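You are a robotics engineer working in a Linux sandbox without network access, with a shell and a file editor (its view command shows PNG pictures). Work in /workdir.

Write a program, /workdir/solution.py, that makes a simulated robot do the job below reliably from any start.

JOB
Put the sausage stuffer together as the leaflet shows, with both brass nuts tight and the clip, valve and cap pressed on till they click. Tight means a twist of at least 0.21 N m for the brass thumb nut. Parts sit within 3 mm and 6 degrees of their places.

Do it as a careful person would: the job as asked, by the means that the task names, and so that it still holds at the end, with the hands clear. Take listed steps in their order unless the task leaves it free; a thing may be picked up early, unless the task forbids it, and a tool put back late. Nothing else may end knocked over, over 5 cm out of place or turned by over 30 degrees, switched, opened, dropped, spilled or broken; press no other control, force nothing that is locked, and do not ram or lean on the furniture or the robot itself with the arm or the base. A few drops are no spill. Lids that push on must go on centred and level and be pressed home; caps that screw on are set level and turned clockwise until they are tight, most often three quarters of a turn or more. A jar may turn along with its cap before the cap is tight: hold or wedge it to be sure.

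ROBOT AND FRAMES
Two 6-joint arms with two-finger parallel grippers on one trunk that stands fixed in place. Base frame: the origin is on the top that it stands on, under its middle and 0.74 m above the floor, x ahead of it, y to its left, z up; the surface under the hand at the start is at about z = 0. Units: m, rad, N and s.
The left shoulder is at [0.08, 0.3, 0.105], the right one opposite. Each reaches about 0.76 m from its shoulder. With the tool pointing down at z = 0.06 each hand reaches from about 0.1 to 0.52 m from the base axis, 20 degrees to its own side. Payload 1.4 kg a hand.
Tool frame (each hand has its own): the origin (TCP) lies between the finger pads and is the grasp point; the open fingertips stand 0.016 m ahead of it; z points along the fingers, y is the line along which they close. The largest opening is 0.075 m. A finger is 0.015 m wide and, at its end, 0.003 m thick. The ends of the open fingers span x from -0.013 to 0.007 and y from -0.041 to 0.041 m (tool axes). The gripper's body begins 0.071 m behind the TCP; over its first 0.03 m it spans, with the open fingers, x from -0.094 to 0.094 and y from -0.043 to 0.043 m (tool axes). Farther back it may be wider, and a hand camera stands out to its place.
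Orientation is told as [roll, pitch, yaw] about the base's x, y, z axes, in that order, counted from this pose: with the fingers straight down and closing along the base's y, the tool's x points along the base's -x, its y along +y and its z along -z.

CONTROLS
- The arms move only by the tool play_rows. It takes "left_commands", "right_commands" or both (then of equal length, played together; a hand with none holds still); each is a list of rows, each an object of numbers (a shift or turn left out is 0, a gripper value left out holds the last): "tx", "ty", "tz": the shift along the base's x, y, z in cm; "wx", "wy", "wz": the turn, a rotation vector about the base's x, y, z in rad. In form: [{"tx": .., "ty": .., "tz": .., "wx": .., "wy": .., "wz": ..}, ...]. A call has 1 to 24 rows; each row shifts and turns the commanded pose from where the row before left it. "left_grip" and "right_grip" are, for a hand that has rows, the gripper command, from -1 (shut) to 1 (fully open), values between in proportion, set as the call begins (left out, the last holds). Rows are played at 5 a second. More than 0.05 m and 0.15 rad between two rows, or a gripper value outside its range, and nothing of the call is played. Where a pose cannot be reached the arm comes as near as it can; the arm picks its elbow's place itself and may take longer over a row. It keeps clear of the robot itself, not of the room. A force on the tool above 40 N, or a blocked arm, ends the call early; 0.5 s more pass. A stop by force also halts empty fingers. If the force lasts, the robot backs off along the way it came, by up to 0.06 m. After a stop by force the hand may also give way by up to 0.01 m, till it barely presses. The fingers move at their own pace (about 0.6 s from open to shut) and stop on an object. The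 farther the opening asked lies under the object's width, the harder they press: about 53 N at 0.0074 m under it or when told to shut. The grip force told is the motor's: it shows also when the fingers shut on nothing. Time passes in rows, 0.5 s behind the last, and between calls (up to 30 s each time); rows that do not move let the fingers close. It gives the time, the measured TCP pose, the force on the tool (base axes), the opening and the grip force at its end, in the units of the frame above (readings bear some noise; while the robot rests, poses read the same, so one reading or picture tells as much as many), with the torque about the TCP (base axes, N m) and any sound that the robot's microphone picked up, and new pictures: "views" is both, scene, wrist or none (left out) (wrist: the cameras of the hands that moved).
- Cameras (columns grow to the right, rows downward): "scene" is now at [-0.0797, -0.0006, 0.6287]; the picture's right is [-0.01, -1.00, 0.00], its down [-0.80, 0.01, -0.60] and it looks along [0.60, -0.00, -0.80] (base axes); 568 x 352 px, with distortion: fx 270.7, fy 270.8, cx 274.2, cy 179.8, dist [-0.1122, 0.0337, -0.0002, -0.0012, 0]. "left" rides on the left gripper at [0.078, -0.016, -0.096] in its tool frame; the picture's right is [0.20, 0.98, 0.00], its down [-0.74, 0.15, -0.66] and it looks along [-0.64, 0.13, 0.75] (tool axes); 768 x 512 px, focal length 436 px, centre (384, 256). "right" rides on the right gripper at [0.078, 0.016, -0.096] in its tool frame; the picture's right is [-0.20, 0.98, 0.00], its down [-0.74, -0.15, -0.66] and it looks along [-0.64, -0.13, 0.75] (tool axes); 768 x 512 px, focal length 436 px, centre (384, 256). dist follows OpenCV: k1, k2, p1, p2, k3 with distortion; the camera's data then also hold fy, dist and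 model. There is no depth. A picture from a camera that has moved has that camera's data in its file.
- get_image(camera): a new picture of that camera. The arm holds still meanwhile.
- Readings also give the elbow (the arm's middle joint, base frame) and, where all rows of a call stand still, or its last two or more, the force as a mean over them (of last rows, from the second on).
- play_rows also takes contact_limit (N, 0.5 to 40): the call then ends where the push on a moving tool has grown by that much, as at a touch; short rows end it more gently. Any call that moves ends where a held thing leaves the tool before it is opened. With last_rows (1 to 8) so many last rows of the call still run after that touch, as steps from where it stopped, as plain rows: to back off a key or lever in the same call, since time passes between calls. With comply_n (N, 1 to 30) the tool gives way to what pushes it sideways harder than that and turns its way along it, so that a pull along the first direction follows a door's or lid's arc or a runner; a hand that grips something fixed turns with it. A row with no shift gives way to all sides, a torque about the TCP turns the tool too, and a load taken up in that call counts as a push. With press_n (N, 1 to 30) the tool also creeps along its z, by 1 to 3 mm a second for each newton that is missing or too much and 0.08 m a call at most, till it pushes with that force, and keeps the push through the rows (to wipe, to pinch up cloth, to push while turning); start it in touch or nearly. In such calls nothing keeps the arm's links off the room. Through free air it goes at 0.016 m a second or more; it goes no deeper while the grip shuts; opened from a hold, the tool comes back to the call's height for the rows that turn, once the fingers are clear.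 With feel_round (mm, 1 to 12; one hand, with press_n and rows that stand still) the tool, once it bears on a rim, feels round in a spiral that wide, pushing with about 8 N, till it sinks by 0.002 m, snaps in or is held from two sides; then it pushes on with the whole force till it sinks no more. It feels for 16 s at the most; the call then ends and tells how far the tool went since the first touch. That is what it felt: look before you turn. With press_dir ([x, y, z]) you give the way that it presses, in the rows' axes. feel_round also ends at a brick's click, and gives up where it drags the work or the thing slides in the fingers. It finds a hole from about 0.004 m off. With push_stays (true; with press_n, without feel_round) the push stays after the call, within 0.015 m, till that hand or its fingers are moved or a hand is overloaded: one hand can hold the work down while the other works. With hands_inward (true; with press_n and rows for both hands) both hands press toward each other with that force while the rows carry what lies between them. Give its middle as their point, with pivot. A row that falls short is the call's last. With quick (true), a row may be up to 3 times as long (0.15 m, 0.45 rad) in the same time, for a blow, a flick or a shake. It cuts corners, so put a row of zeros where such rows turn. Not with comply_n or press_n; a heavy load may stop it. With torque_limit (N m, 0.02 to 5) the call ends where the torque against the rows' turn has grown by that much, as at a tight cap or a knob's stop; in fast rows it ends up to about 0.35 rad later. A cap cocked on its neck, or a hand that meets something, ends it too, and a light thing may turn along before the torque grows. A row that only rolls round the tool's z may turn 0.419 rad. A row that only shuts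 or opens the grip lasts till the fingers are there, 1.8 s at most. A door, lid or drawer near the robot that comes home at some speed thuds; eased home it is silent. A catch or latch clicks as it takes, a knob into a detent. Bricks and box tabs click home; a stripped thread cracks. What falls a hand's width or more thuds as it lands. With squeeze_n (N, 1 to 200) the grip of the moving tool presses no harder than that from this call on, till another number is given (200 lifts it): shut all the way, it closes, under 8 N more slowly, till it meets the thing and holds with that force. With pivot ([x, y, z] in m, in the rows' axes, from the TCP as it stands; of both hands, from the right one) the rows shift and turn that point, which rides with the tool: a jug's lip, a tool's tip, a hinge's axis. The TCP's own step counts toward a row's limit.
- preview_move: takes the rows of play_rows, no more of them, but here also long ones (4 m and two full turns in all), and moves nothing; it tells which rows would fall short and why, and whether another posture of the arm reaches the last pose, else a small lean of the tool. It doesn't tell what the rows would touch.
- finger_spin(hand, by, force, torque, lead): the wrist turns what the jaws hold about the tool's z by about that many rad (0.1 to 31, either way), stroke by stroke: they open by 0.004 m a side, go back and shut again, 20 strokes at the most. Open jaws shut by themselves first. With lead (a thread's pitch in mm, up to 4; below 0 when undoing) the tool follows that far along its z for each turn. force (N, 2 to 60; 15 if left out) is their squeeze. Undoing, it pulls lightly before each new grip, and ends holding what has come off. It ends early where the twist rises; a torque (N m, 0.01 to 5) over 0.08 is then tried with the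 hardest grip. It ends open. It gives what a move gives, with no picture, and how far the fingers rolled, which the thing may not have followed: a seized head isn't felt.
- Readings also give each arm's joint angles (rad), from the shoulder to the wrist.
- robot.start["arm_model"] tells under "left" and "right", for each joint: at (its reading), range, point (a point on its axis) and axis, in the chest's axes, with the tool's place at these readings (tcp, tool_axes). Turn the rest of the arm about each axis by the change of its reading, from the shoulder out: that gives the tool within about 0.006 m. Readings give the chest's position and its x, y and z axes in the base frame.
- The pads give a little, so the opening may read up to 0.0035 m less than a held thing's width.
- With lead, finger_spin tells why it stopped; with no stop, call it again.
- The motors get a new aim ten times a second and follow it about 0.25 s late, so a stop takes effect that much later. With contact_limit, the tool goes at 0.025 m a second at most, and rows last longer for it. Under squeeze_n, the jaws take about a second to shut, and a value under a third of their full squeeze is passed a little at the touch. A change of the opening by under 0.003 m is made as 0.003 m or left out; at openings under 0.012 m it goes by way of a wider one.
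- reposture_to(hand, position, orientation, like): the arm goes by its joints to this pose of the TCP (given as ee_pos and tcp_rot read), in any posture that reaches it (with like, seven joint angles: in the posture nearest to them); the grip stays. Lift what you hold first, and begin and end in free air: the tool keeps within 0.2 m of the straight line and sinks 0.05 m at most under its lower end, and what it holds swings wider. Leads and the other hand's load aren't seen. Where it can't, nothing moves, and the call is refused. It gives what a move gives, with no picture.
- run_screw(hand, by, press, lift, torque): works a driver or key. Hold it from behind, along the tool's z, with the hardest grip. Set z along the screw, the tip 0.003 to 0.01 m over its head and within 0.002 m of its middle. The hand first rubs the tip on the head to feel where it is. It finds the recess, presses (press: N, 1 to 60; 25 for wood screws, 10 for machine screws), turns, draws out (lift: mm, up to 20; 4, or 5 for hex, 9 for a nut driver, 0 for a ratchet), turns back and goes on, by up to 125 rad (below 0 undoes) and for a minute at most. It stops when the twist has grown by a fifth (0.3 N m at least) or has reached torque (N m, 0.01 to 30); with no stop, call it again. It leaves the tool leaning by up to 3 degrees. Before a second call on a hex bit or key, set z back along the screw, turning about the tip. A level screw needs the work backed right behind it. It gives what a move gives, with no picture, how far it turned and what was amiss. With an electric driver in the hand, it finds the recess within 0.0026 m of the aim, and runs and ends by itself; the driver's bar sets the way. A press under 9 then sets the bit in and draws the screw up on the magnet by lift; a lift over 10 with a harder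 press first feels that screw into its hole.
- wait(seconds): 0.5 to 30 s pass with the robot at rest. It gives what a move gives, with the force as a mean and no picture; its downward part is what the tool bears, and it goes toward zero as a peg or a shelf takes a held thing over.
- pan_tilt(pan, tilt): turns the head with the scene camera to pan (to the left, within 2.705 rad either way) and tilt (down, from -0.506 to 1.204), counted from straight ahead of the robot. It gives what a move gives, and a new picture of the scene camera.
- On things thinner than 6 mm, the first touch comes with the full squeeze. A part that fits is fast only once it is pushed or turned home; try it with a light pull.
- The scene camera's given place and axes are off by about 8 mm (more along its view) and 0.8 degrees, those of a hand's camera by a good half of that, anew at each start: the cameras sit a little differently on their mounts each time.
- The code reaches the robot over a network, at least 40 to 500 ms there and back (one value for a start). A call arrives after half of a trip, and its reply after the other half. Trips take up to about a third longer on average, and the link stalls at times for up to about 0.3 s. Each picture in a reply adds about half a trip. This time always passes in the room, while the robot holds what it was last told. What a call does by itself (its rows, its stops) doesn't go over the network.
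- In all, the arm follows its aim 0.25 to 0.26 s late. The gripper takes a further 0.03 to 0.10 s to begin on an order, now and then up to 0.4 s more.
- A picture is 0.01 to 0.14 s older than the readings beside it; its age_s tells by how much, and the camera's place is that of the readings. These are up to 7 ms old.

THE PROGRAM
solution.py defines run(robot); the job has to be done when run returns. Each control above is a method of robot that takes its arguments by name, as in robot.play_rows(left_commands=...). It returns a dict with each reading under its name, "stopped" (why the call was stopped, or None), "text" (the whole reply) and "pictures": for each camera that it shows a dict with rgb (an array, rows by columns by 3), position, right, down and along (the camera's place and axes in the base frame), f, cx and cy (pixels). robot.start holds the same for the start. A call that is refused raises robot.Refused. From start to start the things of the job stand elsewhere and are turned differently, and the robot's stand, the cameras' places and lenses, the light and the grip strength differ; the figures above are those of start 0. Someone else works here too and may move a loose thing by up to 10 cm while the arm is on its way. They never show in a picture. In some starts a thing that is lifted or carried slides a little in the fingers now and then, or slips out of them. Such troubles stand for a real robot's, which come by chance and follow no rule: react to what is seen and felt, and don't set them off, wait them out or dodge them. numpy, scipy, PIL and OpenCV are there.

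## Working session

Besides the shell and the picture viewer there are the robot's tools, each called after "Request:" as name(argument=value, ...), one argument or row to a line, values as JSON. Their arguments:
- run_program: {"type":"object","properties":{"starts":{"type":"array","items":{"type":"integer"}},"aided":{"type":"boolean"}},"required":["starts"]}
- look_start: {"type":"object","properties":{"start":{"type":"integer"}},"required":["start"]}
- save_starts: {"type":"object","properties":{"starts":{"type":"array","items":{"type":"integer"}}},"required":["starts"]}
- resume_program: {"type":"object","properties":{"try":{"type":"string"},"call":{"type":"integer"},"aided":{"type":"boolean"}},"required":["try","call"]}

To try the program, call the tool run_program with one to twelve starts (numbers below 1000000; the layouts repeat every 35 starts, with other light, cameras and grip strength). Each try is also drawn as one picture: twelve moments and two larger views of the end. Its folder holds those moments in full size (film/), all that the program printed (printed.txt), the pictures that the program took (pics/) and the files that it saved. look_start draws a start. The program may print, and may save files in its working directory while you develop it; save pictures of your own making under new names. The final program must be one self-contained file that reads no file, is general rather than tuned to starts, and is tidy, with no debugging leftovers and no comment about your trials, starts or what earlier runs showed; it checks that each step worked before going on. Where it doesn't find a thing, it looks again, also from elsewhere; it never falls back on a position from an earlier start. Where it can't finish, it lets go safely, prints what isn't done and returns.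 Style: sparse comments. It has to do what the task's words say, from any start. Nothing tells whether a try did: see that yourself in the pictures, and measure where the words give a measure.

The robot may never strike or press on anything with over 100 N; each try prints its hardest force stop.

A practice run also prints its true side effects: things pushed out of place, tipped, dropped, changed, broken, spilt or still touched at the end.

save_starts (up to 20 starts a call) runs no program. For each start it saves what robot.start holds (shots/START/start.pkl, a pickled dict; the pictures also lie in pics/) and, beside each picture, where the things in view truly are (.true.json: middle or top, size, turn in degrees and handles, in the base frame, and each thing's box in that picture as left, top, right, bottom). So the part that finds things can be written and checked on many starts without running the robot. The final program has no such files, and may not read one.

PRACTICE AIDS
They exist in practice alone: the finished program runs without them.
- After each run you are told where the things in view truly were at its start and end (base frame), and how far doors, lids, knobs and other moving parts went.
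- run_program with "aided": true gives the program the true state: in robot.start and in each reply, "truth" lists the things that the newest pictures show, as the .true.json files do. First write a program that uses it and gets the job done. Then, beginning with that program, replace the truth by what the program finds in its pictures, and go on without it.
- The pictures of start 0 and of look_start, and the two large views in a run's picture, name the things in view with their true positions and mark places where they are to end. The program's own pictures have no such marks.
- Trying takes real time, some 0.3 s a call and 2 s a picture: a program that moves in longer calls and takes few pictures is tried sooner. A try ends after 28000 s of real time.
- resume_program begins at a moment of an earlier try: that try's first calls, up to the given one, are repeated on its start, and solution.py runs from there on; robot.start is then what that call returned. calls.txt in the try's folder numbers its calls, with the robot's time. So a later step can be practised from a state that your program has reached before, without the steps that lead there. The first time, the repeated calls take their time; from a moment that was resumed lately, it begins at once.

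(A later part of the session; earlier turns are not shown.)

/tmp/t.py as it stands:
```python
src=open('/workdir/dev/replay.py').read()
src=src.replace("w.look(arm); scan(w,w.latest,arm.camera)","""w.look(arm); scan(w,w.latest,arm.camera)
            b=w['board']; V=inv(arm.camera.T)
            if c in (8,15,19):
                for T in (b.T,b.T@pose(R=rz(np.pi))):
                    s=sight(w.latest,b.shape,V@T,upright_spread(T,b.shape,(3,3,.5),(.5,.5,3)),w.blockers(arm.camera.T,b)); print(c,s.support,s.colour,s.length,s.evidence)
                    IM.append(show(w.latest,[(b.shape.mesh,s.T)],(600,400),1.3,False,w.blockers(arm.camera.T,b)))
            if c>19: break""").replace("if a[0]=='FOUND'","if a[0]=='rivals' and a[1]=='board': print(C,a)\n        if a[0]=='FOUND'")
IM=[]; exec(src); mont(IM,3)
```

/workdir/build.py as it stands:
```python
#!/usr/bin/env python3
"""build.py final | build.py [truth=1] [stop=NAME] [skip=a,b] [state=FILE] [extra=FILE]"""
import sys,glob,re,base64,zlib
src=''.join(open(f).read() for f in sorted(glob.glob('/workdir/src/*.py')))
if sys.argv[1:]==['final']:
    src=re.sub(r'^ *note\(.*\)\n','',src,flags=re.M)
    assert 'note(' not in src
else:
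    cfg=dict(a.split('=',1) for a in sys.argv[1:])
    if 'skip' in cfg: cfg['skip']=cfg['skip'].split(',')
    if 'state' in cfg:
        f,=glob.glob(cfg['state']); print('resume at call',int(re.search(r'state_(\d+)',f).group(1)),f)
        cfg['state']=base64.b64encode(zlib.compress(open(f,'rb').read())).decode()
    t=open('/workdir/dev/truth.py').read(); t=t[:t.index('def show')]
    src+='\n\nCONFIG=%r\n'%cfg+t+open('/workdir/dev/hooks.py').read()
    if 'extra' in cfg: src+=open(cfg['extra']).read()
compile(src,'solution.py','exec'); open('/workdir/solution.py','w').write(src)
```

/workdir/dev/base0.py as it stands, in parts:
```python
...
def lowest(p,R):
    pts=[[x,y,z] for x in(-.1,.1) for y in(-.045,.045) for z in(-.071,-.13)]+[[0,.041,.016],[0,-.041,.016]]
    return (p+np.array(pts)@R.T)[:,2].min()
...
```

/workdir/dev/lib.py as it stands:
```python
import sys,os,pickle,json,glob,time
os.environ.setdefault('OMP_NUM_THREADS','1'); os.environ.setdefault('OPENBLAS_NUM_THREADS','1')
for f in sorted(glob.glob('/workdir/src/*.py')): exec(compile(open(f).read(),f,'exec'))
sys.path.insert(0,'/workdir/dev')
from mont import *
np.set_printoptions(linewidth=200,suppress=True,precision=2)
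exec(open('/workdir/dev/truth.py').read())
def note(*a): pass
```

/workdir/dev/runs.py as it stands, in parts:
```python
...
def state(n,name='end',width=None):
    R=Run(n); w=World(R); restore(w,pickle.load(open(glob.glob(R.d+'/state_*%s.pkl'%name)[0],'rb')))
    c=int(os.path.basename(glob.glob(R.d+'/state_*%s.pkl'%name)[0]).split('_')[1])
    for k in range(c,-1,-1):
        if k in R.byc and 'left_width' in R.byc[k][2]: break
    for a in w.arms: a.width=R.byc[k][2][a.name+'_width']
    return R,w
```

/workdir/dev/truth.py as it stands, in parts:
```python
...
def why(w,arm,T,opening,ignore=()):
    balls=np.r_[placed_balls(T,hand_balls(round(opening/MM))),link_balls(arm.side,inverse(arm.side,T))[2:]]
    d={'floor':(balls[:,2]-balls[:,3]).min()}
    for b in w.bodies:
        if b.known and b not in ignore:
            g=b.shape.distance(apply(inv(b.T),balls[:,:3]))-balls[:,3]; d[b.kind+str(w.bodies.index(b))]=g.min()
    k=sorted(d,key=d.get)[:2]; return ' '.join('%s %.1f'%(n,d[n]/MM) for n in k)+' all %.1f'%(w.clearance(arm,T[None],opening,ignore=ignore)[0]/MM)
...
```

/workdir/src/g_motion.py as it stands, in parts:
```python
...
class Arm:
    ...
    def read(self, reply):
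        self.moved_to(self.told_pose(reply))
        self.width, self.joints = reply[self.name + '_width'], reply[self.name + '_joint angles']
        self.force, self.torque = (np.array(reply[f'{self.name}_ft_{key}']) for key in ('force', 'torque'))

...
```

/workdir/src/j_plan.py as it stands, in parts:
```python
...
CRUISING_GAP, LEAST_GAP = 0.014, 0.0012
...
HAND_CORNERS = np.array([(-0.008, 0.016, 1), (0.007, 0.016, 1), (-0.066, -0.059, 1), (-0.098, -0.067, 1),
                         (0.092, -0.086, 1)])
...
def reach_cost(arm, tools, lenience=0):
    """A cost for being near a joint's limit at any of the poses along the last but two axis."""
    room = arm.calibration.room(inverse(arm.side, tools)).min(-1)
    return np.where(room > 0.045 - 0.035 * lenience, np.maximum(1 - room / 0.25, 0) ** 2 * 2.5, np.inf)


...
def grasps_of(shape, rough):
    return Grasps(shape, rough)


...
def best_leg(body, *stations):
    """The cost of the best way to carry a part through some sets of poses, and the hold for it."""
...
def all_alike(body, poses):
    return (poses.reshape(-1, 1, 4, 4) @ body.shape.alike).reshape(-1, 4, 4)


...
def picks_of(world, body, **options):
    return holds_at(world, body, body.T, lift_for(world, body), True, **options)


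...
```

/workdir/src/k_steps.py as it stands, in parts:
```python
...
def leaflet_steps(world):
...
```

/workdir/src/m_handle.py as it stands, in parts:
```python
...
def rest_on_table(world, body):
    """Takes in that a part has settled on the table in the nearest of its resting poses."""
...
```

```bash
cd /workdir && cat > /tmp/v.py <<'E'
exec(open('/workdir/dev/runs.py').read())
R,w=state('43.14','end'); leaflet_steps(w); rod=w['rod']
rest_on_table(w,rod)
print(rod.T)
for rough in (False,True):
    g=grasps_of(rod.shape,rough); print(len(g.poses), set(g.sites and [str(s) for s in g.sites]))
    parts=all_alike(rod,rod.T); tools=(parts[:,None]@g.poses).reshape(-1,4,4)
    up=tools[:,2]; lowest=(up[:,[0,2,3]]@HAND_CORNERS.T).min(-1)-abs(up[:,1])*(0.006+0.008)
    ok=(up[:,2]<-0.15)&(lowest>LEAST_GAP); print('ok',ok.sum(), 'best lowest',lowest[up[:,2]<-0.5].max())
    for arm in w.arms:
        print(arm.name, np.isfinite(reach_cost(arm,tools[ok][:,None])).sum())
    p=picks_of(w,rod,rough=rough); print([np.isfinite(x.least).sum() for x in p], best_leg(rod,p)[0])
    if ok.any(): print(np.round(np.degrees(np.arccos(-up[ok,2]))))
E
python3 /tmp/v.py
```

```text
[[ 0.   -0.99  0.14  0.24]
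 [ 0.   -0.14 -0.99  0.15]
 [ 1.    0.    0.    0.01]
 [ 0.    0.    0.    1.  ]]
310 {'Site(centre=(0, 0, 120), axis=array([1., 0., 0.]), width=12, half_length=0, half_height=8, cost=0, rough=False)'}
ok 22 best lowest 0.00262771960708509
left 10
right 8
[np.int64(6), np.int64(3)] inf
[20. 10. 10.  0.  0.  0. 10. 10. 20. 20. 30. 20. 10. 10.  0.  0.  0. 10. 10. 20. 20. 30.]
156 {'Site(centre=array([ 0. ,  0. , 64.5]), axis=array([1., 0., 0.]), width=12, half_length=3, half_height=3, cost=np.float64(5.0), rough=True)'}
ok 12 best lowest 0.0020119994607258507
left 6
right 4
[np.int64(4), np.int64(1)] inf
[10.  0.  0.  0. 10. 20. 10.  0.  0.  0. 10. 20.]
```

```bash
cd /workdir && cat >> /tmp/v.py <<'E'
    for arm in w.arms:
        for T in tools[ok]:
            if reach_cost(arm,T[None,None])[0]<np.inf: print(arm.name, why(w,arm,T,0.019,(rod,))); 
E
python3 /tmp/v.py | tail -12 | cut -c1-220; grep -n "def why" -A14 dev/*.py | head -30
```

```text
[np.int64(4), np.int64(1)] inf
[10.  0.  0.  0. 10. 20. 10.  0.  0.  0. 10. 20.]
left barrel3 -7.3 floor 1.5 all -7.3
left barrel3 -6.6 frame0 1.7 all -6.6
left barrel3 -6.6 frame0 1.1 all -6.6
left barrel3 -6.7 frame0 -1.5 all -6.7
left barrel3 -6.7 frame0 -5.7 all -6.7
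left frame0 -5.6 floor 1.5 all -5.6
right barrel3 -6.6 floor 1.5 all -6.6
right barrel3 -6.7 floor 2.0 all -6.7
right barrel3 -6.6 floor 2.0 all -6.6
right barrel3 -6.8 floor 2.0 all -6.8
dev/truth.py:18:def why(w,arm,T,opening,ignore=()):
dev/truth.py-19-    balls=np.r_[placed_balls(T,hand_balls(round(opening/MM))),link_balls(arm.side,inverse(arm.side,T))[2:]]
dev/truth.py-20-    d={'floor':(balls[:,2]-balls[:,3]).min()}
dev/truth.py-21-    for b in w.bodies:
dev/truth.py-22-        if b.known and b not in ignore:
dev/truth.py-23-            g=b.shape.distance(apply(inv(b.T),balls[:,:3]))-balls[:,3]; d[b.kind+str(w.bodies.index(b))]=g.min()
dev/truth.py-24-    k=sorted(d,key=d.get)[:2]; return ' '.join('%s %.1f'%(n,d[n]/MM) for n in k)+' all %.1f'%(w.clearance(arm,T[None],opening,ignore=ignore)[0]/MM)
dev/truth.py-25-COL={RED:(190,50,40),STEEL:(170,170,175),MEAT:(200,110,100),WHITE:(240,240,240),BLUE:(50,90,220),BRASS:(200,160,40),BLACK:(60,60,60),WOOD:(210,170,110),PAPER:(230,230,230),HOLE:(20,20,20)}
dev/truth.py-26-def render(items,eye,at,size=(500,400),f=700):
dev/truth.py-27-    z=unit(np.subtract(at,eye)); x=unit(np.cross(z,EZ+1e-3*EX)); C=inv(pose(eye,np.c_[x,np.cross(z,x),z]))
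dev/truth.py-28-    im=np.full((size[1],size[0],3),120,np.uint8); zb=np.full(size[::-1],9.)
dev/truth.py-29-    for m,T in items:
dev/truth.py-30-        M=C@T; q=apply(M,m.quads); n=m.normals@M[:3,:3].T
dev/truth.py-31-        for Q,N,c in zip(q,n,m.colours):
dev/truth.py-32-            if (Q[:,2]<.02).any() or N@Q[0]>=0: continue
```

View /workdir/runs/043_start14/film.png

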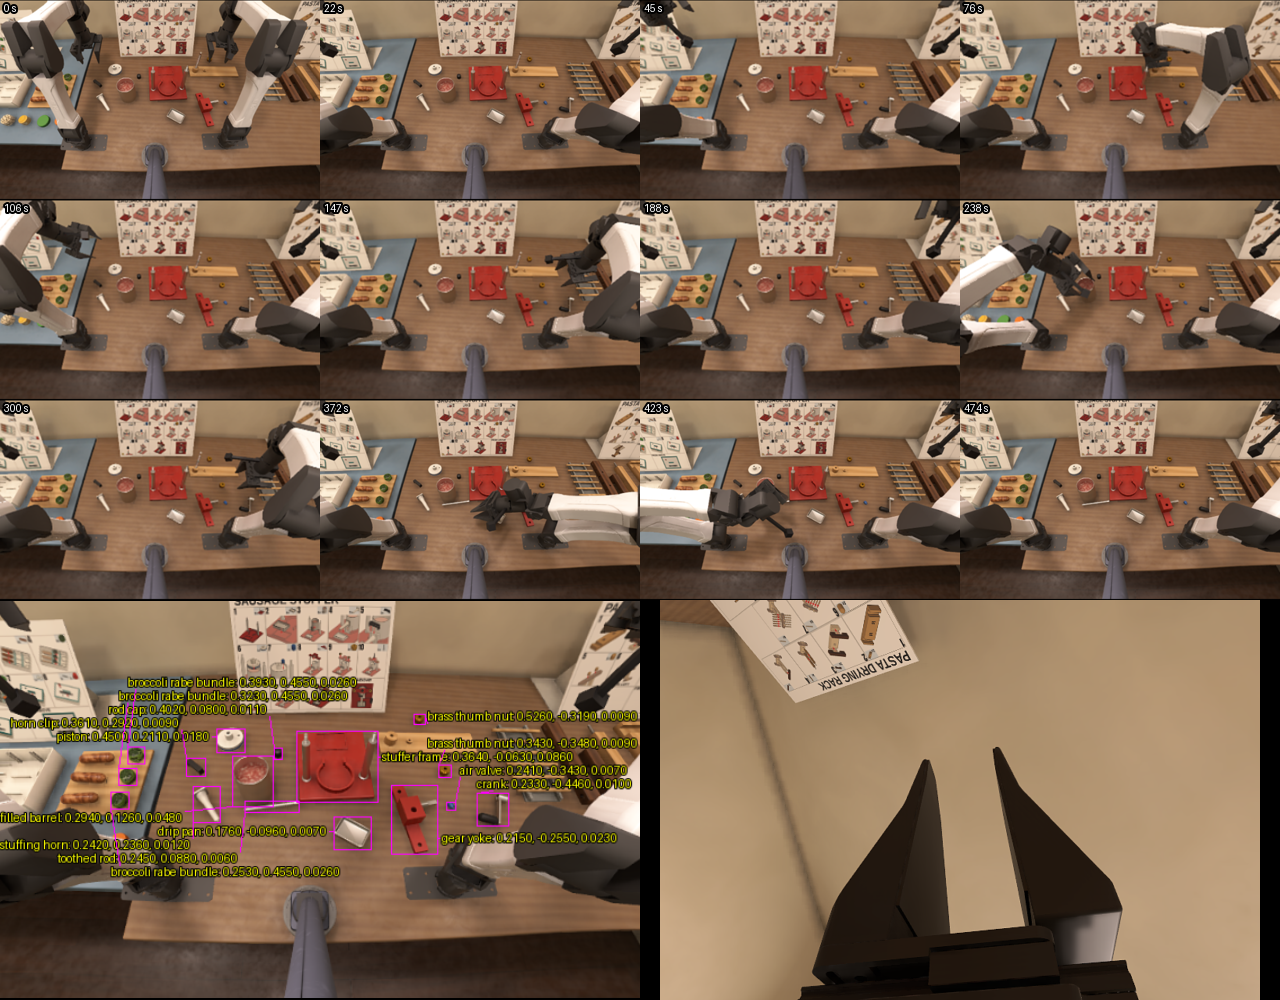

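```bash
cd /workdir && ./build.py setbacks=14 && rm -rf runs/041*/pics runs/043*/pics runs/039*/looks.pkl && cat dev/t.py
```

```text
"""t.py RUN : troubles and true end errors of each start of a run"""
exec(open('/workdir/dev/runs.py').read())
SEAT=dict(pan=((0,-115,14),),barrel=((0,0,14),),horn=((0,-46,37.3),),clip=((0,-48.5,46.2),),piston=((0,0,87),),valve=((24.4,0,105),),yoke=((0,0,143.8),),rod=((0,0,99.3),),cap=((0,0,218.3),),crank=((16,-43.9,172),),nut=((-70,0,153.6),(70,0,153.6)))
for d in sorted(glob.glob('/workdir/runs/%03d_start*'%int(sys.argv[1])),key=lambda d:int(d.split('start')[1])):
    out=[]; step=''; last=None
    for l in open(d+'/log.txt'):
        if '=====' in l: step=l.split('=====')[1].strip()
        m=re.search(r'(#\d+) \d+s +(?:TROUBLE (.{0,42})|(LOST \w+)|reply: .*passed its limit (at \d+ N))',l)
        if m:
            t=next(g for g in m.groups()[1:] if g).replace('the ','')
            if t!=last: out.append('%s%s %s'%(step+':' if step else '',m[1],t)); step=''
            last=t
    tr={}
    for c,name,kw,r in pickle.load(open(d+'/log.pkl','rb')):
        for t in r.get('truth') or []:
            if t['name'] in TN: tr[t['name'],'nut' in t['name'] and tuple(np.round(np.array(t['centre'])/0.05))]=t
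    err=[]
    if tr:
        F=truth_poses(tr['stuffer frame',False])[1][0]
        for t in tr.values():
            k=TN[t['name']]
            if k in SEAT:
                sh=shapes()[k]; T=inv(F)@truth_poses(t)[1][0]
                dist=min(norm(apply(T,sh.mesh.centre)-apply(pose(np.array(s)*MM),sh.mesh.centre)) for s in SEAT[k])/MM
                ang=sh.angle_between(T,np.eye(4))/DEG if not t['tilt'] else t['tilt']
                if dist<15 and (dist>2.2 or ang>3): err.append('%s %.1fmm %.0f°%s'%(k,dist,ang,'t'*bool(t['tilt'])))
    print(d.split('start')[1],'|','; '.join(out),'||',', '.join(err))
```

Request:
run_program(
  starts=[362,366,372,373,377,379,380,382,384,385,386,387],
)

```text
start 362: the program ran to its end; ended at 2350 s after 1204 calls; force stops 0; side effects: none; picture: runs/044_start362/film.png
truly, at the start (base frame, m): stuffer frame middle [0.345, 0.057, 0.086], turned -89.0 degrees; drip pan middle [0.388, 0.44, 0.007], turned -89.0 degrees; filled barrel middle [0.425, 0.221, 0.048], turned -92.0 degrees; stuffing horn middle [0.271, 0.289, 0.012], turned -89.0 degrees; piston middle [0.481, 0.39, 0.018], turned -8.0 degrees; gear yoke middle [0.286, -0.17, 0.023], turned -19.0 degrees; toothed rod middle [0.444, -0.099, 0.075], turned -83.0 degrees; crank middle [0.207, -0.305, 0.01], turned 164.0 degrees; horn clip middle [0.315, 0.374, 0.009], turned 25.0 degrees; air valve middle [0.377, -0.269, 0.007], turned -173.0 degrees; brass thumb nut middle [0.322, -0.311, 0.009], turned 77.0 degrees; brass thumb nut middle [0.451, -0.192, 0.019], turned -19.0 degrees; rod cap middle [0.491, -0.253, 0.021], turned 58.0 degrees; parts board middle [0.457, -0.203, 0.017], turned -83.0 degrees; drying arm middle [0.398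, -0.497, 0.019], turned -90.0 degrees; drying arm middle [0.438, -0.497, 0.019], turned -90.0 degrees
truly, at the end (base frame, m): stuffer frame middle [0.345, 0.057, 0.086], turned -89.0 degrees; drip pan middle [0.275, 0.055, 0.022], turned -90.0 degrees; filled barrel middle [0.384, 0.058, 0.063], turned -90.0 degrees; stuffing horn middle [0.302, 0.058, 0.037], turned -90.0 degrees; piston middle [0.39, 0.058, 0.106], turned -89.0 degrees; gear yoke middle [0.367, 0.059, 0.168], turned -90.0 degrees; toothed rod middle [0.389, 0.058, 0.165], turned -45.0 degrees; crank middle [0.313, 0.007, 0.17], turned -90.0 degrees; horn clip middle [0.342, 0.058, 0.056], turned 90.0 degrees; air valve middle [0.391, 0.033, 0.111], turned 150.0 degrees; brass thumb nut middle [0.388, 0.128, 0.164], turned 136.0 degrees; brass thumb nut middle [0.391, -0.012, 0.164], turned 12.0 degrees; rod cap middle [0.389, 0.058, 0.23], turned 27.0 degrees; drying arm middle [0.278, -0.497, 0.019], turned -90.0 degrees; drying arm middle [0.318, -0.497, 0.019], turned -90.0 degrees; drying arm middle [0.358, -0.497, 0.019], turned -90.0 degrees
survey 287s 17 views
calls 1204 robot 2350s real 4404s cpu 426s MB 423

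start 366: the program ran to its end; ended at 2441 s after 1181 calls; force stops 0; side effects: none; picture: runs/044_start366/film.png
truly, at the start (base frame, m): stuffer frame middle [0.409, 0.252, 0.086], turned -95.0 degrees; drip pan middle [0.225, 0.29, 0.007], turned -31.0 degrees; filled barrel middle [0.338, 0.427, 0.048], turned 114.0 degrees; stuffing horn middle [0.195, 0.436, 0.012], turned -95.0 degrees; piston middle [0.467, 0.586, 0.018], turned -139.0 degrees; gear yoke middle [0.17, 0.088, 0.023], turned 180.0 degrees; toothed rod middle [0.45, 0.101, 0.075], turned -93.0 degrees; crank middle [0.189, -0.053, 0.01], turned 4.0 degrees; horn clip middle [0.143, 0.525, 0.009], turned 157.0 degrees; air valve middle [0.35, 0.046, 0.007], turned -157.0 degrees; brass thumb nut middle [0.553, -0.066, 0.009], turned -174.0 degrees; brass thumb nut middle [0.302, 0.119, 0.009], turned -21.0 degrees; rod cap middle [0.291, 0.061, 0.011], turned -151.0 degrees; drying arm middle [0.398, -0.297, 0.019], turned -90.0 degrees; drying arm middle [0.438, -0.297, 0.019], turned -90.0 degrees; drying arm middle [0.358, -0.297, 0.019], turned -90.0 degrees
truly, at the end (base frame, m): stuffer frame middle [0.409, 0.252, 0.086], turned -95.0 degrees; drip pan middle [0.339, 0.257, 0.022], turned 85.0 degrees; filled barrel middle [0.447, 0.248, 0.063], turned -96.0 degrees; stuffing horn middle [0.366, 0.256, 0.037], turned -96.0 degrees; piston middle [0.454, 0.248, 0.106], turned -97.0 degrees; gear yoke middle [0.431, 0.25, 0.168], turned -95.0 degrees; toothed rod middle [0.454, 0.248, 0.165], turned -93.0 degrees; crank middle [0.373, 0.205, 0.17], turned -95.0 degrees; horn clip middle [0.406, 0.252, 0.056], turned 84.0 degrees; air valve middle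 [0.451, 0.223, 0.111], turned 116.0 degrees; brass thumb nut middle [0.447, 0.178, 0.164], turned -151.0 degrees; brass thumb nut middle [0.46, 0.317, 0.164], turned 17.0 degrees; rod cap middle [0.454, 0.248, 0.23], turned -67.0 degrees; cross foot middle [0.328, -0.49, 0.015], turned 0.0 degrees; rack beam middle [0.378, -0.423, 0.013], turned -90.0 degrees; drying arm middle [0.318, -0.297, 0.019], turned -90.0 degrees
survey 333s 17 views
calls 1181 robot 2441s real 4519s cpu 457s MB 543

start 372: the program ran to its end; ended at 2347 s after 1209 calls; force stops 0; side effects: none; picture: runs/044_start372/film.png
truly, at the start (base frame, m): stuffer frame middle [0.413, 0.257, 0.086], turned -93.0 degrees; drip pan middle [0.454, 0.53, 0.007], turned -45.0 degrees; filled barrel middle [0.566, 0.562, 0.048], turned -171.0 degrees; stuffing horn middle [0.328, 0.402, 0.012], turned -72.0 degrees; piston middle [0.137, 0.491, 0.018], turned 178.0 degrees; gear yoke middle [0.172, 0.113, 0.023], turned -15.0 degrees; toothed rod middle [0.438, 0.08, 0.075], turned -90.0 degrees; crank middle [0.179, -0.06, 0.01], turned -175.0 degrees; horn clip middle [0.241, 0.299, 0.009], turned -66.0 degrees; air valve middle [0.465, 0.129, 0.007], turned 42.0 degrees; brass thumb nut middle [0.338, 0.002, 0.009], turned -145.0 degrees; brass thumb nut middle [0.302, -0.124, 0.009], turned -28.0 degrees; rod cap middle [0.563, -0.01, 0.011], turned -130.0 degrees; drying arm middle [0.398, -0.297, 0.019], turned -90.0 degrees; drying arm middle [0.438, -0.297, 0.019], turned -90.0 degrees; drying arm middle [0.358, -0.297, 0.019], turned -90.0 degrees
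truly, at the end (base frame, m): stuffer frame middle [0.413, 0.258, 0.086], turned -93.0 degrees; drip pan middle [0.342, 0.261, 0.022], turned -93.0 degrees; filled barrel middle [0.451, 0.255, 0.063], turned -93.0 degrees; stuffing horn middle [0.369, 0.259, 0.037], turned -93.0 degrees; piston middle [0.457, 0.255, 0.106], turned -88.0 degrees; gear yoke middle [0.435, 0.256, 0.168], turned -93.0 degrees; toothed rod middle [0.457, 0.255, 0.165], turned -73.0 degrees; crank middle [0.378, 0.209, 0.17], turned -93.0 degrees; horn clip middle [0.409, 0.257, 0.056], turned -93.0 degrees; air valve middle [0.458, 0.23, 0.111], turned 178.0 degrees; brass thumb nut middle [0.462, 0.325, 0.164], turned 169.0 degrees; brass thumb nut middle [0.454, 0.185, 0.164], turned -20.0 degrees; rod cap middle [0.457, 0.255, 0.23], turned -148.0 degrees; cross foot middle [0.328, -0.49, 0.015], turned 0.0 degrees; rack beam middle [0.378, -0.423, 0.013], turned -90.0 degrees; drying arm middle [0.318, -0.297, 0.019], turned -90.0 degrees
survey 335s 19 views
calls 1209 robot 2347s real 4458s cpu 492s MB 587

start 373: the program ran to its end; ended at 1898 s after 1079 calls; force stops 0; side effects: none; picture: runs/044_start373/film.png
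truly, at the start (base frame, m): stuffer frame middle [0.378, 0.05, 0.086], turned -90.0 degrees; drip pan middle [0.197, 0.244, 0.007], turned 4.0 degrees; filled barrel middle [0.462, 0.223, 0.048], turned 98.0 degrees; stuffing horn middle [0.315, 0.265, 0.012], turned -70.0 degrees; piston middle [0.506, 0.389, 0.018], turned -129.0 degrees; gear yoke middle [0.192, -0.133, 0.023], turned -96.0 degrees; toothed rod middle [0.424, -0.166, 0.075], turned -91.0 degrees; crank middle [0.264, -0.31, 0.01], turned 158.0 degrees; horn clip middle [0.228, 0.173, 0.009], turned -123.0 degrees; air valve middle [0.511, 0.112, 0.007], turned -136.0 degrees; brass thumb nut middle [0.501, -0.216, 0.009], turned -120.0 degrees; brass thumb nut middle [0.408, -0.203, 0.019], turned -50.0 degrees; rod cap middle [0.557, -0.353, 0.011], turned 93.0 degrees; parts board middle [0.423, -0.271, 0.017], turned -91.0 degrees; drying arm middle [0.398, -0.497, 0.019], turned -90.0 degrees; drying arm middle [0.438, -0.497, 0.019], turned -90.0 degrees
truly, at the end (base frame, m): stuffer frame middle [0.378, 0.05, 0.086], turned -90.0 degrees; drip pan middle [0.308, 0.05, 0.022], turned 90.0 degrees; filled barrel middle [0.417, 0.05, 0.063], turned -90.0 degrees; stuffing horn middle [0.336, 0.049, 0.037], turned -90.0 degrees; piston middle [0.423, 0.05, 0.106], turned -88.0 degrees; gear yoke middle [0.4, 0.051, 0.167], turned -90.0 degrees; toothed rod middle [0.423, 0.05, 0.165], turned -121.0 degrees; crank middle [0.347, 0.0, 0.17], turned -90.0 degrees; horn clip middle [0.375, 0.049, 0.056], turned -89.0 degrees; air valve middle [0.424, 0.026, 0.111], turned 178.0 degrees; brass thumb nut middle [0.423, 0.12, 0.164], turned -91.0 degrees; brass thumb nut middle [0.423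, -0.02, 0.164], turned -146.0 degrees; rod cap middle [0.423, 0.051, 0.23], turned -137.0 degrees; drying arm middle [0.278, -0.497, 0.019], turned -90.0 degrees; drying arm middle [0.318, -0.497, 0.019], turned -90.0 degrees; drying arm middle [0.358, -0.497, 0.019], turned -90.0 degrees
survey 224s 13 views
calls 1079 robot 1898s real 3776s cpu 377s MB 412

start 377: the program ran to its end; ended at 2393 s after 1221 calls; force stops 0; side effects: none; picture: runs/044_start377/film.png
truly, at the start (base frame, m): stuffer frame middle [0.247, 0.057, 0.086], turned -166.0 degrees; drip pan middle [0.316, 0.35, 0.007], turned 145.0 degrees; filled barrel middle [0.442, 0.054, 0.048], turned -26.0 degrees; stuffing horn middle [0.316, 0.267, 0.012], turned -84.0 degrees; piston middle [0.477, 0.308, 0.018], turned -142.0 degrees; gear yoke middle [0.183, -0.184, 0.023], turned 100.0 degrees; toothed rod middle [0.427, -0.188, 0.075], turned -86.0 degrees; crank middle [0.219, -0.359, 0.01], turned 8.0 degrees; horn clip middle [0.463, 0.213, 0.009], turned 138.0 degrees; air valve middle [0.548, -0.307, 0.007], turned -7.0 degrees; brass thumb nut middle [0.451, -0.234, 0.019], turned -67.0 degrees; brass thumb nut middle [0.559, -0.244, 0.009], turned -96.0 degrees; rod cap middle [0.512, -0.205, 0.011], turned -80.0 degrees; parts board middle [0.434, -0.293, 0.017], turned -86.0 degrees; broccoli rabe bundle middle [0.393, 0.505, 0.026], turned 50.0 degrees; drying arm middle [0.398, -0.547, 0.019], turned -90.0 degrees
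truly, at the end (base frame, m): stuffer frame middle [0.247, 0.057, 0.086], turned -166.0 degrees; drip pan middle [0.231, 0.125, 0.022], turned -166.0 degrees; filled barrel middle [0.256, 0.022, 0.063], turned -165.0 degrees; stuffing horn middle [0.235, 0.101, 0.037], turned -165.0 degrees; piston middle [0.258, 0.015, 0.106], turned -164.0 degrees; gear yoke middle [0.253, 0.036, 0.168], turned -166.0 degrees; toothed rod middle [0.258, 0.014, 0.165], turned -47.0 degrees; crank middle [0.191, 0.076, 0.17], turned -166.0 degrees; horn clip middle [0.245, 0.062, 0.056], turned 16.0 degrees; air valve middle [0.235, 0.008, 0.111], turned -34.0 degrees; brass thumb nut middle [0.326, 0.031, 0.164], turned -25.0 degrees; brass thumb nut middle [0.19, -0.003, 0.164], turned -135.0 degrees; rod cap middle [0.258, 0.014, 0.23], turned 34.0 degrees; broccoli rabe bundle middle [0.323, 0.505, 0.026], turned -20.0 degrees; broccoli rabe bundle middle [0.253, 0.505, 0.026], turned -90.0 degrees; broccoli rabe bundle middle [0.393, 0.505, 0.026], turned 50.0 degrees
survey 354s 20 views
calls 1221 robot 2393s real 4562s cpu 442s MB 535

start 379: the program ran to its end; ended at 2338 s after 1293 calls; force stops 0; side effects: none; picture: runs/044_start379/film.png
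truly, at the start (base frame, m): stuffer frame middle [0.382, 0.166, 0.086], turned -90.0 degrees; drip pan middle [0.304, 0.335, 0.007], turned 39.0 degrees; filled barrel middle [0.443, 0.354, 0.048], turned -23.0 degrees; stuffing horn middle [0.312, 0.47, 0.012], turned -99.0 degrees; piston middle [0.499, 0.486, 0.018], turned -135.0 degrees; gear yoke middle [0.273, -0.038, 0.023], turned -90.0 degrees; toothed rod middle [0.444, -0.044, 0.075], turned -103.0 degrees; crank middle [0.131, -0.164, 0.01], turned -82.0 degrees; horn clip middle [0.229, 0.556, 0.009], turned 19.0 degrees; air valve middle [0.457, 0.016, 0.007], turned 171.0 degrees; brass thumb nut middle [0.174, 0.1, 0.009], turned 83.0 degrees; brass thumb nut middle [0.564, -0.081, 0.009], turned 81.0 degrees; rod cap middle [0.357, 0.032, 0.011], turned 157.0 degrees; drying arm middle [0.398, -0.397, 0.019], turned -90.0 degrees; drying arm middle [0.438, -0.397, 0.019], turned -90.0 degrees; drying arm middle [0.358, -0.397, 0.019], turned -90.0 degrees
truly, at the end (base frame, m): stuffer frame middle [0.382, 0.166, 0.086], turned -90.0 degrees; drip pan middle [0.312, 0.167, 0.022], turned -91.0 degrees; filled barrel middle [0.421, 0.166, 0.063], turned -90.0 degrees; stuffing horn middle [0.34, 0.165, 0.037], turned -90.0 degrees; piston middle [0.427, 0.166, 0.106], turned -86.0 degrees; gear yoke middle [0.404, 0.166, 0.168], turned -91.0 degrees; toothed rod middle [0.427, 0.166, 0.165], turned -104.0 degrees; crank middle [0.35, 0.116, 0.17], turned -91.0 degrees; horn clip middle [0.38, 0.166, 0.056], turned -89.0 degrees; air valve middle [0.429, 0.142, 0.111], turned 30.0 degrees; brass thumb nut middle [0.428, 0.236, 0.164], turned 176.0 degrees; brass thumb nut middle [0.427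, 0.096, 0.164], turned 58.0 degrees; rod cap middle [0.427, 0.166, 0.23], turned 148.0 degrees; drying arm middle [0.278, -0.397, 0.019], turned -90.0 degrees; drying arm middle [0.318, -0.397, 0.019], turned -90.0 degrees; drying arm middle [0.358, -0.397, 0.019], turned -90.0 degrees
survey 532s 34 views
calls 1293 robot 2338s real 4392s cpu 491s MB 593

start 380: the program ran to its end; ended at 8356 s after 5199 calls; force stops 9, the hardest at 54 N; side effects: none; picture: runs/044_start380/film.png
truly, at the start (base frame, m): stuffer frame middle [0.368, 0.14, 0.086], turned -81.0 degrees; drip pan middle [0.078, 0.444, 0.007], turned 57.0 degrees; filled barrel middle [0.379, 0.309, 0.048], turned -178.0 degrees; piston middle [0.499, 0.452, 0.018], turned -61.0 degrees; gear yoke middle [0.264, -0.065, 0.023], turned 9.0 degrees; toothed rod middle [0.42, -0.044, 0.075], turned -85.0 degrees; crank middle [0.225, -0.208, 0.01], turned 12.0 degrees; horn clip middle [0.298, 0.357, 0.009], turned -124.0 degrees; air valve middle [0.415, -0.216, 0.017], turned -6.0 degrees; brass thumb nut middle [0.532, -0.12, 0.009], turned -150.0 degrees; brass thumb nut middle [0.462, -0.189, 0.019], turned -74.0 degrees; rod cap middle [0.351, -0.166, 0.011], turned 103.0 degrees; drying arm middle [0.398, -0.397, 0.019], turned -90.0 degrees; drying arm middle [0.438, -0.397, 0.019], turned -90.0 degrees; drying arm middle [0.358, -0.397, 0.019], turned -90.0 degrees; dowel rest middle [0.378, -0.397, 0.009], turned -90.0 degrees
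truly, at the end (base frame, m): stuffer frame middle [0.368, 0.108, 0.086], turned -74.0 degrees; drip pan middle [0.301, 0.088, 0.022], turned -74.0 degrees; filled barrel middle [0.405, 0.118, 0.063], turned -73.0 degrees; stuffing horn middle [0.327, 0.094, 0.037], turned -73.0 degrees; piston middle [0.411, 0.12, 0.106], turned -71.0 degrees; gear yoke middle [0.389, 0.113, 0.168], turned -74.0 degrees; toothed rod middle [0.411, 0.119, 0.165], turned -107.0 degrees; crank middle [0.351, 0.049, 0.17], turned -74.0 degrees; horn clip middle [0.365, 0.106, 0.056], turned -73.0 degrees; brass thumb nut middle [0.392, 0.188, 0.164], turned -85.0 degrees; brass thumb nut middle [0.431, 0.054, 0.164], turned -115.0 degrees; rod cap middle [0.411, 0.12, 0.23], turned 175.0 degrees; drying arm middle [0.318, -0.397, 0.019], turned -90.0 degrees; drying arm middle [0.278, -0.397, 0.019], turned -90.0 degrees; drying arm middle [0.358, -0.397, 0.019], turned -90.0 degrees; drying arm middle [0.398, -0.397, 0.019], turned -90.0 degrees
survey 251s 16 views
Not done, as the crank is nowhere to be seen: crank
calls 5199 robot 8356s real 13729s cpu 1638s MB 608

start 382: the program ran to its end; ended at 2351 s after 1310 calls; force stops 0; side effects: none; picture: runs/044_start382/film.png
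truly, at the start (base frame, m): stuffer frame middle [0.396, -0.057, 0.086], turned -87.0 degrees; drip pan middle [0.256, 0.132, 0.007], turned -65.0 degrees; filled barrel middle [0.219, 0.012, 0.048], turned 6.0 degrees; stuffing horn middle [0.414, 0.092, 0.012], turned -119.0 degrees; piston middle [0.478, 0.266, 0.018], turned -36.0 degrees; gear yoke middle [0.118, -0.136, 0.023], turned 159.0 degrees; toothed rod middle [0.438, -0.22, 0.075], turned -90.0 degrees; horn clip middle [0.499, 0.118, 0.009], turned -83.0 degrees; air valve middle [0.347, -0.431, 0.007], turned -62.0 degrees; brass thumb nut middle [0.406, -0.38, 0.019], turned -61.0 degrees; brass thumb nut middle [0.247, -0.293, 0.009], turned 73.0 degrees; rod cap middle [0.578, -0.334, 0.011], turned 166.0 degrees; parts board middle [0.438, -0.325, 0.017], turned -90.0 degrees; broccoli rabe bundle middle [0.393, 0.455, 0.026], turned 50.0 degrees; broccoli rabe bundle middle [0.323, 0.455, 0.026], turned -20.0 degrees; serving board middle [0.323, 0.525, 0.006], turned -90.0 degrees
truly, at the end (base frame, m): stuffer frame middle [0.396, -0.057, 0.086], turned -87.0 degrees; drip pan middle [0.326, -0.06, 0.022], turned -87.0 degrees; filled barrel middle [0.434, -0.056, 0.063], turned -89.0 degrees; stuffing horn middle [0.353, -0.056, 0.037], turned -89.0 degrees; piston middle [0.441, -0.055, 0.106], turned -89.0 degrees; gear yoke middle [0.418, -0.056, 0.168], turned -87.0 degrees; toothed rod middle [0.441, -0.055, 0.165], turned -56.0 degrees; crank middle [0.367, -0.109, 0.17], turned -87.0 degrees; horn clip middle [0.393, -0.056, 0.056], turned -89.0 degrees; air valve middle [0.442, -0.08, 0.111], turned 179.0 degrees; brass thumb nut middle [0.437, 0.015, 0.164], turned -70.0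 degrees; brass thumb nut middle [0.444, -0.125, 0.164], turned 58.0 degrees; rod cap middle [0.441, -0.055, 0.23], turned 153.0 degrees; broccoli rabe bundle middle [0.253, 0.455, 0.026], turned -90.0 degrees; broccoli rabe bundle middle [0.323, 0.455, 0.026], turned -20.0 degrees; broccoli rabe bundle middle [0.393, 0.455, 0.026], turned 50.0 degrees
survey 347s 20 views
calls 1310 robot 2351s real 4820s cpu 697s MB 535

start 384: the program ran to its end; ended at 2467 s after 1313 calls; force stops 0; side effects: none; picture: runs/044_start384/film.png
truly, at the start (base frame, m): stuffer frame middle [0.34, 0.174, 0.086], turned -82.0 degrees; drip pan middle [0.29, 0.345, 0.007], turned 81.0 degrees; filled barrel middle [0.443, 0.387, 0.048], turned -112.0 degrees; stuffing horn middle [0.191, 0.369, 0.012], turned -66.0 degrees; gear yoke middle [0.159, -0.039, 0.023], turned 40.0 degrees; toothed rod middle [0.438, -0.02, 0.075], turned -90.0 degrees; crank middle [0.176, -0.233, 0.01], turned 178.0 degrees; horn clip middle [0.477, 0.476, 0.009], turned 174.0 degrees; air valve middle [0.346, 0.032, 0.007], turned 3.0 degrees; brass thumb nut middle [0.542, -0.109, 0.009], turned 98.0 degrees; brass thumb nut middle [0.559, -0.297, 0.009], turned 158.0 degrees; rod cap middle [0.569, -0.245, 0.011], turned -107.0 degrees; drying arm middle [0.398, -0.397, 0.019], turned -90.0 degrees; drying arm middle [0.438, -0.397, 0.019], turned -90.0 degrees; drying arm middle [0.358, -0.397, 0.019], turned -90.0 degrees; dowel rest middle [0.378, -0.397, 0.009], turned -90.0 degrees
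truly, at the end (base frame, m): stuffer frame middle [0.34, 0.174, 0.086], turned -82.0 degrees; drip pan middle [0.271, 0.165, 0.022], turned 98.0 degrees; filled barrel middle [0.377, 0.178, 0.063], turned -84.0 degrees; stuffing horn middle [0.297, 0.17, 0.037], turned -84.0 degrees; piston middle [0.384, 0.179, 0.106], turned -83.0 degrees; gear yoke middle [0.362, 0.178, 0.167], turned -83.0 degrees; toothed rod middle [0.384, 0.18, 0.165], turned -106.0 degrees; crank middle [0.315, 0.12, 0.17], turned -83.0 degrees; horn clip middle [0.336, 0.174, 0.056], turned 95.0 degrees; air valve middle [0.387, 0.155, 0.111], turned -173.0 degrees; brass thumb nut middle [0.375, 0.249, 0.164], turned 67.0 degrees; brass thumb nut middle [0.394, 0.11, 0.164], turned -166.0 degrees; rod cap middle [0.385, 0.18, 0.23], turned -105.0 degrees; drying arm middle [0.318, -0.397, 0.019], turned -90.0 degrees; drying arm middle [0.278, -0.397, 0.019], turned -90.0 degrees; drying arm middle [0.358, -0.397, 0.019], turned -90.0 degrees
survey 322s 17 views
calls 1313 robot 2467s real 4553s cpu 443s MB 543

start 385: the program ran to its end; ended at 1994 s after 988 calls; force stops 0; side effects: none; picture: runs/044_start385/film.png
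truly, at the start (base frame, m): stuffer frame middle [0.425, 0.046, 0.086], turned -2.0 degrees; drip pan middle [0.255, 0.012, 0.007], turned -5.0 degrees; filled barrel middle [0.467, 0.246, 0.048], turned -77.0 degrees; stuffing horn middle [0.379, 0.367, 0.012], turned -93.0 degrees; piston middle [0.237, 0.126, 0.018], turned 121.0 degrees; gear yoke middle [0.262, -0.166, 0.023], turned -84.0 degrees; toothed rod middle [0.438, -0.12, 0.075], turned -90.0 degrees; crank middle [0.324, -0.339, 0.01], turned -69.0 degrees; horn clip middle [0.311, 0.419, 0.009], turned -173.0 degrees; air valve middle [0.5, -0.181, 0.007], turned -84.0 degrees; brass thumb nut middle [0.537, -0.255, 0.009], turned 56.0 degrees; brass thumb nut middle [0.363, -0.104, 0.009], turned 28.0 degrees; rod cap middle [0.361, -0.167, 0.011], turned 161.0 degrees; parts board middle [0.438, -0.225, 0.017], turned -90.0 degrees; drying arm middle [0.398, -0.497, 0.019], turned -90.0 degrees; drying arm middle [0.438, -0.497, 0.019], turned -90.0 degrees
truly, at the end (base frame, m): stuffer frame middle [0.425, 0.046, 0.086], turned -2.0 degrees; drip pan middle [0.424, -0.023, 0.022], turned -2.0 degrees; filled barrel middle [0.427, 0.085, 0.063], turned -1.0 degrees; stuffing horn middle [0.426, 0.004, 0.037], turned -91.0 degrees; piston middle [0.427, 0.093, 0.106], turned -1.0 degrees; gear yoke middle [0.427, 0.069, 0.168], turned -2.0 degrees; toothed rod middle [0.438, -0.12, 0.075], turned -90.0 degrees; crank middle [0.324, -0.339, 0.01], turned -69.0 degrees; horn clip middle [0.426, 0.043, 0.056], turned -2.0 degrees; brass thumb nut middle [0.497, 0.088, 0.172], turned 98.0 degrees; brass thumb nut middle [0.357, 0.094, 0.164], turned 8.0 degrees; rod cap middle [0.361,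 -0.167, 0.011], turned 161.0 degrees; drying arm middle [0.278, -0.497, 0.019], turned -90.0 degrees; drying arm middle [0.318, -0.497, 0.019], turned -90.0 degrees; drying arm middle [0.358, -0.497, 0.019], turned -90.0 degrees; broccoli rabe bundle middle [0.323, 0.555, 0.026], turned -20.0 degrees
survey 283s 15 views
Not done, as there is no room to turn the nut: second nut, rod, cap, crank
calls 988 robot 1994s real 3701s cpu 418s MB 539

start 386: the program ran to its end; ended at 6793 s after 3567 calls; force stops 0; side effects: none; picture: runs/044_start386/film.png
truly, at the start (base frame, m): stuffer frame middle [0.414, 0.062, 0.086], turned -85.0 degrees; drip pan middle [0.587, 0.326, 0.007], turned 42.0 degrees; filled barrel middle [0.466, 0.231, 0.048], turned -95.0 degrees; stuffing horn middle [0.263, 0.274, 0.012], turned -125.0 degrees; piston middle [0.164, 0.119, 0.018], turned -39.0 degrees; gear yoke middle [0.196, -0.159, 0.023], turned 34.0 degrees; toothed rod middle [0.438, -0.12, 0.075], turned -90.0 degrees; crank middle [0.281, -0.315, 0.01], turned -68.0 degrees; horn clip middle [0.433, 0.352, 0.009], turned -28.0 degrees; air valve middle [0.351, -0.122, 0.007], turned 109.0 degrees; brass thumb nut middle [0.544, -0.247, 0.009], turned 35.0 degrees; brass thumb nut middle [0.389, -0.255, 0.012], turned 126.0 degrees; rod cap middle [0.357, -0.329, 0.011], turned 79.0 degrees; parts board middle [0.438, -0.225, 0.017], turned -90.0 degrees; drying arm middle [0.398, -0.497, 0.019], turned -90.0 degrees; drying arm middle [0.438, -0.497, 0.019], turned -90.0 degrees
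truly, at the end (base frame, m): stuffer frame middle [0.414, 0.062, 0.086], turned -85.0 degrees; drip pan middle [0.345, 0.056, 0.022], turned 95.0 degrees; filled barrel middle [0.452, 0.066, 0.063], turned -85.0 degrees; stuffing horn middle [0.343, 0.054, 0.037], turned -90.0 degrees; piston middle [0.164, 0.119, 0.018], turned -39.0 degrees; gear yoke middle [0.196, -0.159, 0.023], turned 34.0 degrees; toothed rod middle [0.438, -0.12, 0.075], turned -90.0 degrees; crank middle [0.281, -0.315, 0.01], turned -68.0 degrees; horn clip middle [0.433, 0.352, 0.009], turned -28.0 degrees; air valve middle [0.351, -0.122, 0.007], turned 109.0 degrees; brass thumb nut middle [0.544, -0.247, 0.009], turned 35.0 degrees; brass thumb nut middle [0.389, -0.255, 0.012], turned 126.0 degrees; rod cap middle [0.357, -0.329, 0.011], turned 79.0 degrees; drying arm middle [0.318, -0.497, 0.019], turned -90.0 degrees; drying arm middle [0.278, -0.497, 0.019], turned -90.0 degrees; drying arm middle [0.358, -0.497, 0.019], turned -90.0 degrees
survey 245s 13 views
Not done, as the horn is nowhere to be seen: horn, clip, piston, valve, yoke, first nut, second nut, rod, cap, crank
calls 3567 robot 6793s real 7539s cpu 916s MB 535

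start 387: the program ran to its end; ended at 4104 s after 1987 calls; force stops 0; side effects: none; picture: runs/044_start387/film.png
truly, at the start (base frame, m): stuffer frame middle [0.373, 0.139, 0.086], turned -90.0 degrees; drip pan middle [0.193, 0.186, 0.007], turned 72.0 degrees; filled barrel middle [0.35, 0.322, 0.048], turned -86.0 degrees; stuffing horn middle [0.183, 0.357, 0.012], turned -106.0 degrees; piston middle [0.435, 0.456, 0.018], turned 3.0 degrees; gear yoke middle [0.235, -0.037, 0.023], turned -166.0 degrees; toothed rod middle [0.438, -0.02, 0.075], turned -90.0 degrees; crank middle [0.335, -0.241, 0.01], turned -12.0 degrees; horn clip middle [0.148, 0.466, 0.009], turned -54.0 degrees; air valve middle [0.512, -0.229, 0.007], turned -81.0 degrees; brass thumb nut middle [0.377, -0.022, 0.009], turned -69.0 degrees; brass thumb nut middle [0.345, -0.138, 0.009], turned -150.0 degrees; rod cap middle [0.639, -0.167, 0.011], turned 132.0 degrees; drying arm middle [0.398, -0.397, 0.019], turned -90.0 degrees; drying arm middle [0.438, -0.397, 0.019], turned -90.0 degrees; drying arm middle [0.358, -0.397, 0.019], turned -90.0 degrees
truly, at the end (base frame, m): stuffer frame middle [0.373, 0.139, 0.086], turned -90.0 degrees; drip pan middle [0.303, 0.139, 0.022], turned -90.0 degrees; filled barrel middle [0.412, 0.139, 0.063], turned -89.0 degrees; stuffing horn middle [0.33, 0.138, 0.037], turned -89.0 degrees; piston middle [0.418, 0.14, 0.106], turned -12.0 degrees; gear yoke middle [0.394, 0.139, 0.168], turned -89.0 degrees; toothed rod middle [0.417, 0.14, 0.165], turned -134.0 degrees; crank middle [0.341, 0.088, 0.17], turned -90.0 degrees; horn clip middle [0.37, 0.139, 0.056], turned 91.0 degrees; brass thumb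 nut middle [0.417, 0.209, 0.164], turned -70.0 degrees; brass thumb nut middle [0.418, 0.069, 0.164], turned -167.0 degrees; rod cap middle [0.417, 0.14, 0.23], turned -166.0 degrees; drying arm middle [0.278, -0.397, 0.019], turned -90.0 degrees; drying arm middle [0.318, -0.397, 0.019], turned -90.0 degrees; drying arm middle [0.358, -0.397, 0.019], turned -90.0 degrees; drying arm middle [0.398, -0.397, 0.019], turned -90.0 degrees
survey 389s 20 views
calls 1987 robot 4104s real 6437s cpu 728s MB 544
```

```bash
cd /workdir && python3 dev/t.py 44 | cut -c1-1500
```

```text
362 | barrel:#194 barrel did not come up: stopped in row; #194 LOST barrel; #216 barrel did not come up: stopped in row; #216 LOST barrel || 
366 | #76 LOST barrel || 
372 | valve:#568 rod is not where it was; #568 LOST rod || 
373 | valve:#411 there is no way to take valve || 
377 |  || 
379 | barrel:#313 in hand there is no free path; #313 there is no free path; valve:#604 rod is not where it was; #604 LOST rod || 
380 | valve:#663 in hand valve does not show in han; #835 in hand valve does not go in; #971 valve does not go in; #988 LOST board; #1179 in hand valve does not go in; #1179 in hand valve cannot be put there as i; #1179 valve cannot be put there as it is hel; #1374 in hand valve does not go in; #1374 in hand valve cannot be put there as i; #1374 valve cannot be put there as it is hel; #1678 in hand valve does not go in; #1678 in hand valve cannot be put there as i; #1678 valve cannot be put there as it is hel; second nut:#2315 fingers did not close on nut; crank:#2801 crank is not where it was; #2801 LOST crank; #2949 at 43 N; #3061 crank is nowhere to be seen; #3157 at 50 N; #3160 at 54 N; #3163 at 53 N; #3330 at 45 N; #3346 crank is nowhere to be seen; #3442 LOST frame; #3617 at 42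 N; #3638 at 41 N; #3659 at 43 N; #3664 in hand crank does not go in; #3664 crank does not go in; #3685 at 40 N; #3688 crank is not where it was; #3688 LOST crank; #3699 LOST board; #3945 in hand crank does not go in; #3945 crank does not go in; #3969 crank is not where it was; #3969 LOST crank; #3990 LOST frame; #4188 crank is nowhere to be seen; #4934 LOST crank; #4939 crank is nowhere to be seen || 
382 | #100 LOST clip; drip pan:#156 pan is not where it was; #156 LOST pan; valve:#549 there is no way to take valve; #565 fingers did not get round valve || 
384 | crank:#1233 right arm would meet robot; #1239 there is no way to take crank || 
385 | horn:#293 LOST horn; #293 horn is not where it was; #293 LOST horn; valve:#550 there is no way to take valve; first nut:#701 in hand left arm was stopped on its wa; #701 left arm was stopped on its way: stopp; #701 LOST nut; second nut:#969 there is no room to turn nut || 
386 | drip pan:#138 LOST clip; horn:#464 in hand horn has slipped out; #464 horn has slipped out; #464 LOST horn; #695 horn is nowhere to be seen; #942 LOST horn; #947 horn is nowhere to be seen; #2109 LOST horn; #2124 horn is nowhere to be seen || 
387 | drip pan:#167 pan is not where it was; #167 LOST pan; piston:#790 piston is not where it was; #790 LOST piston; #1066 piston is nowhere to be seen || 
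```

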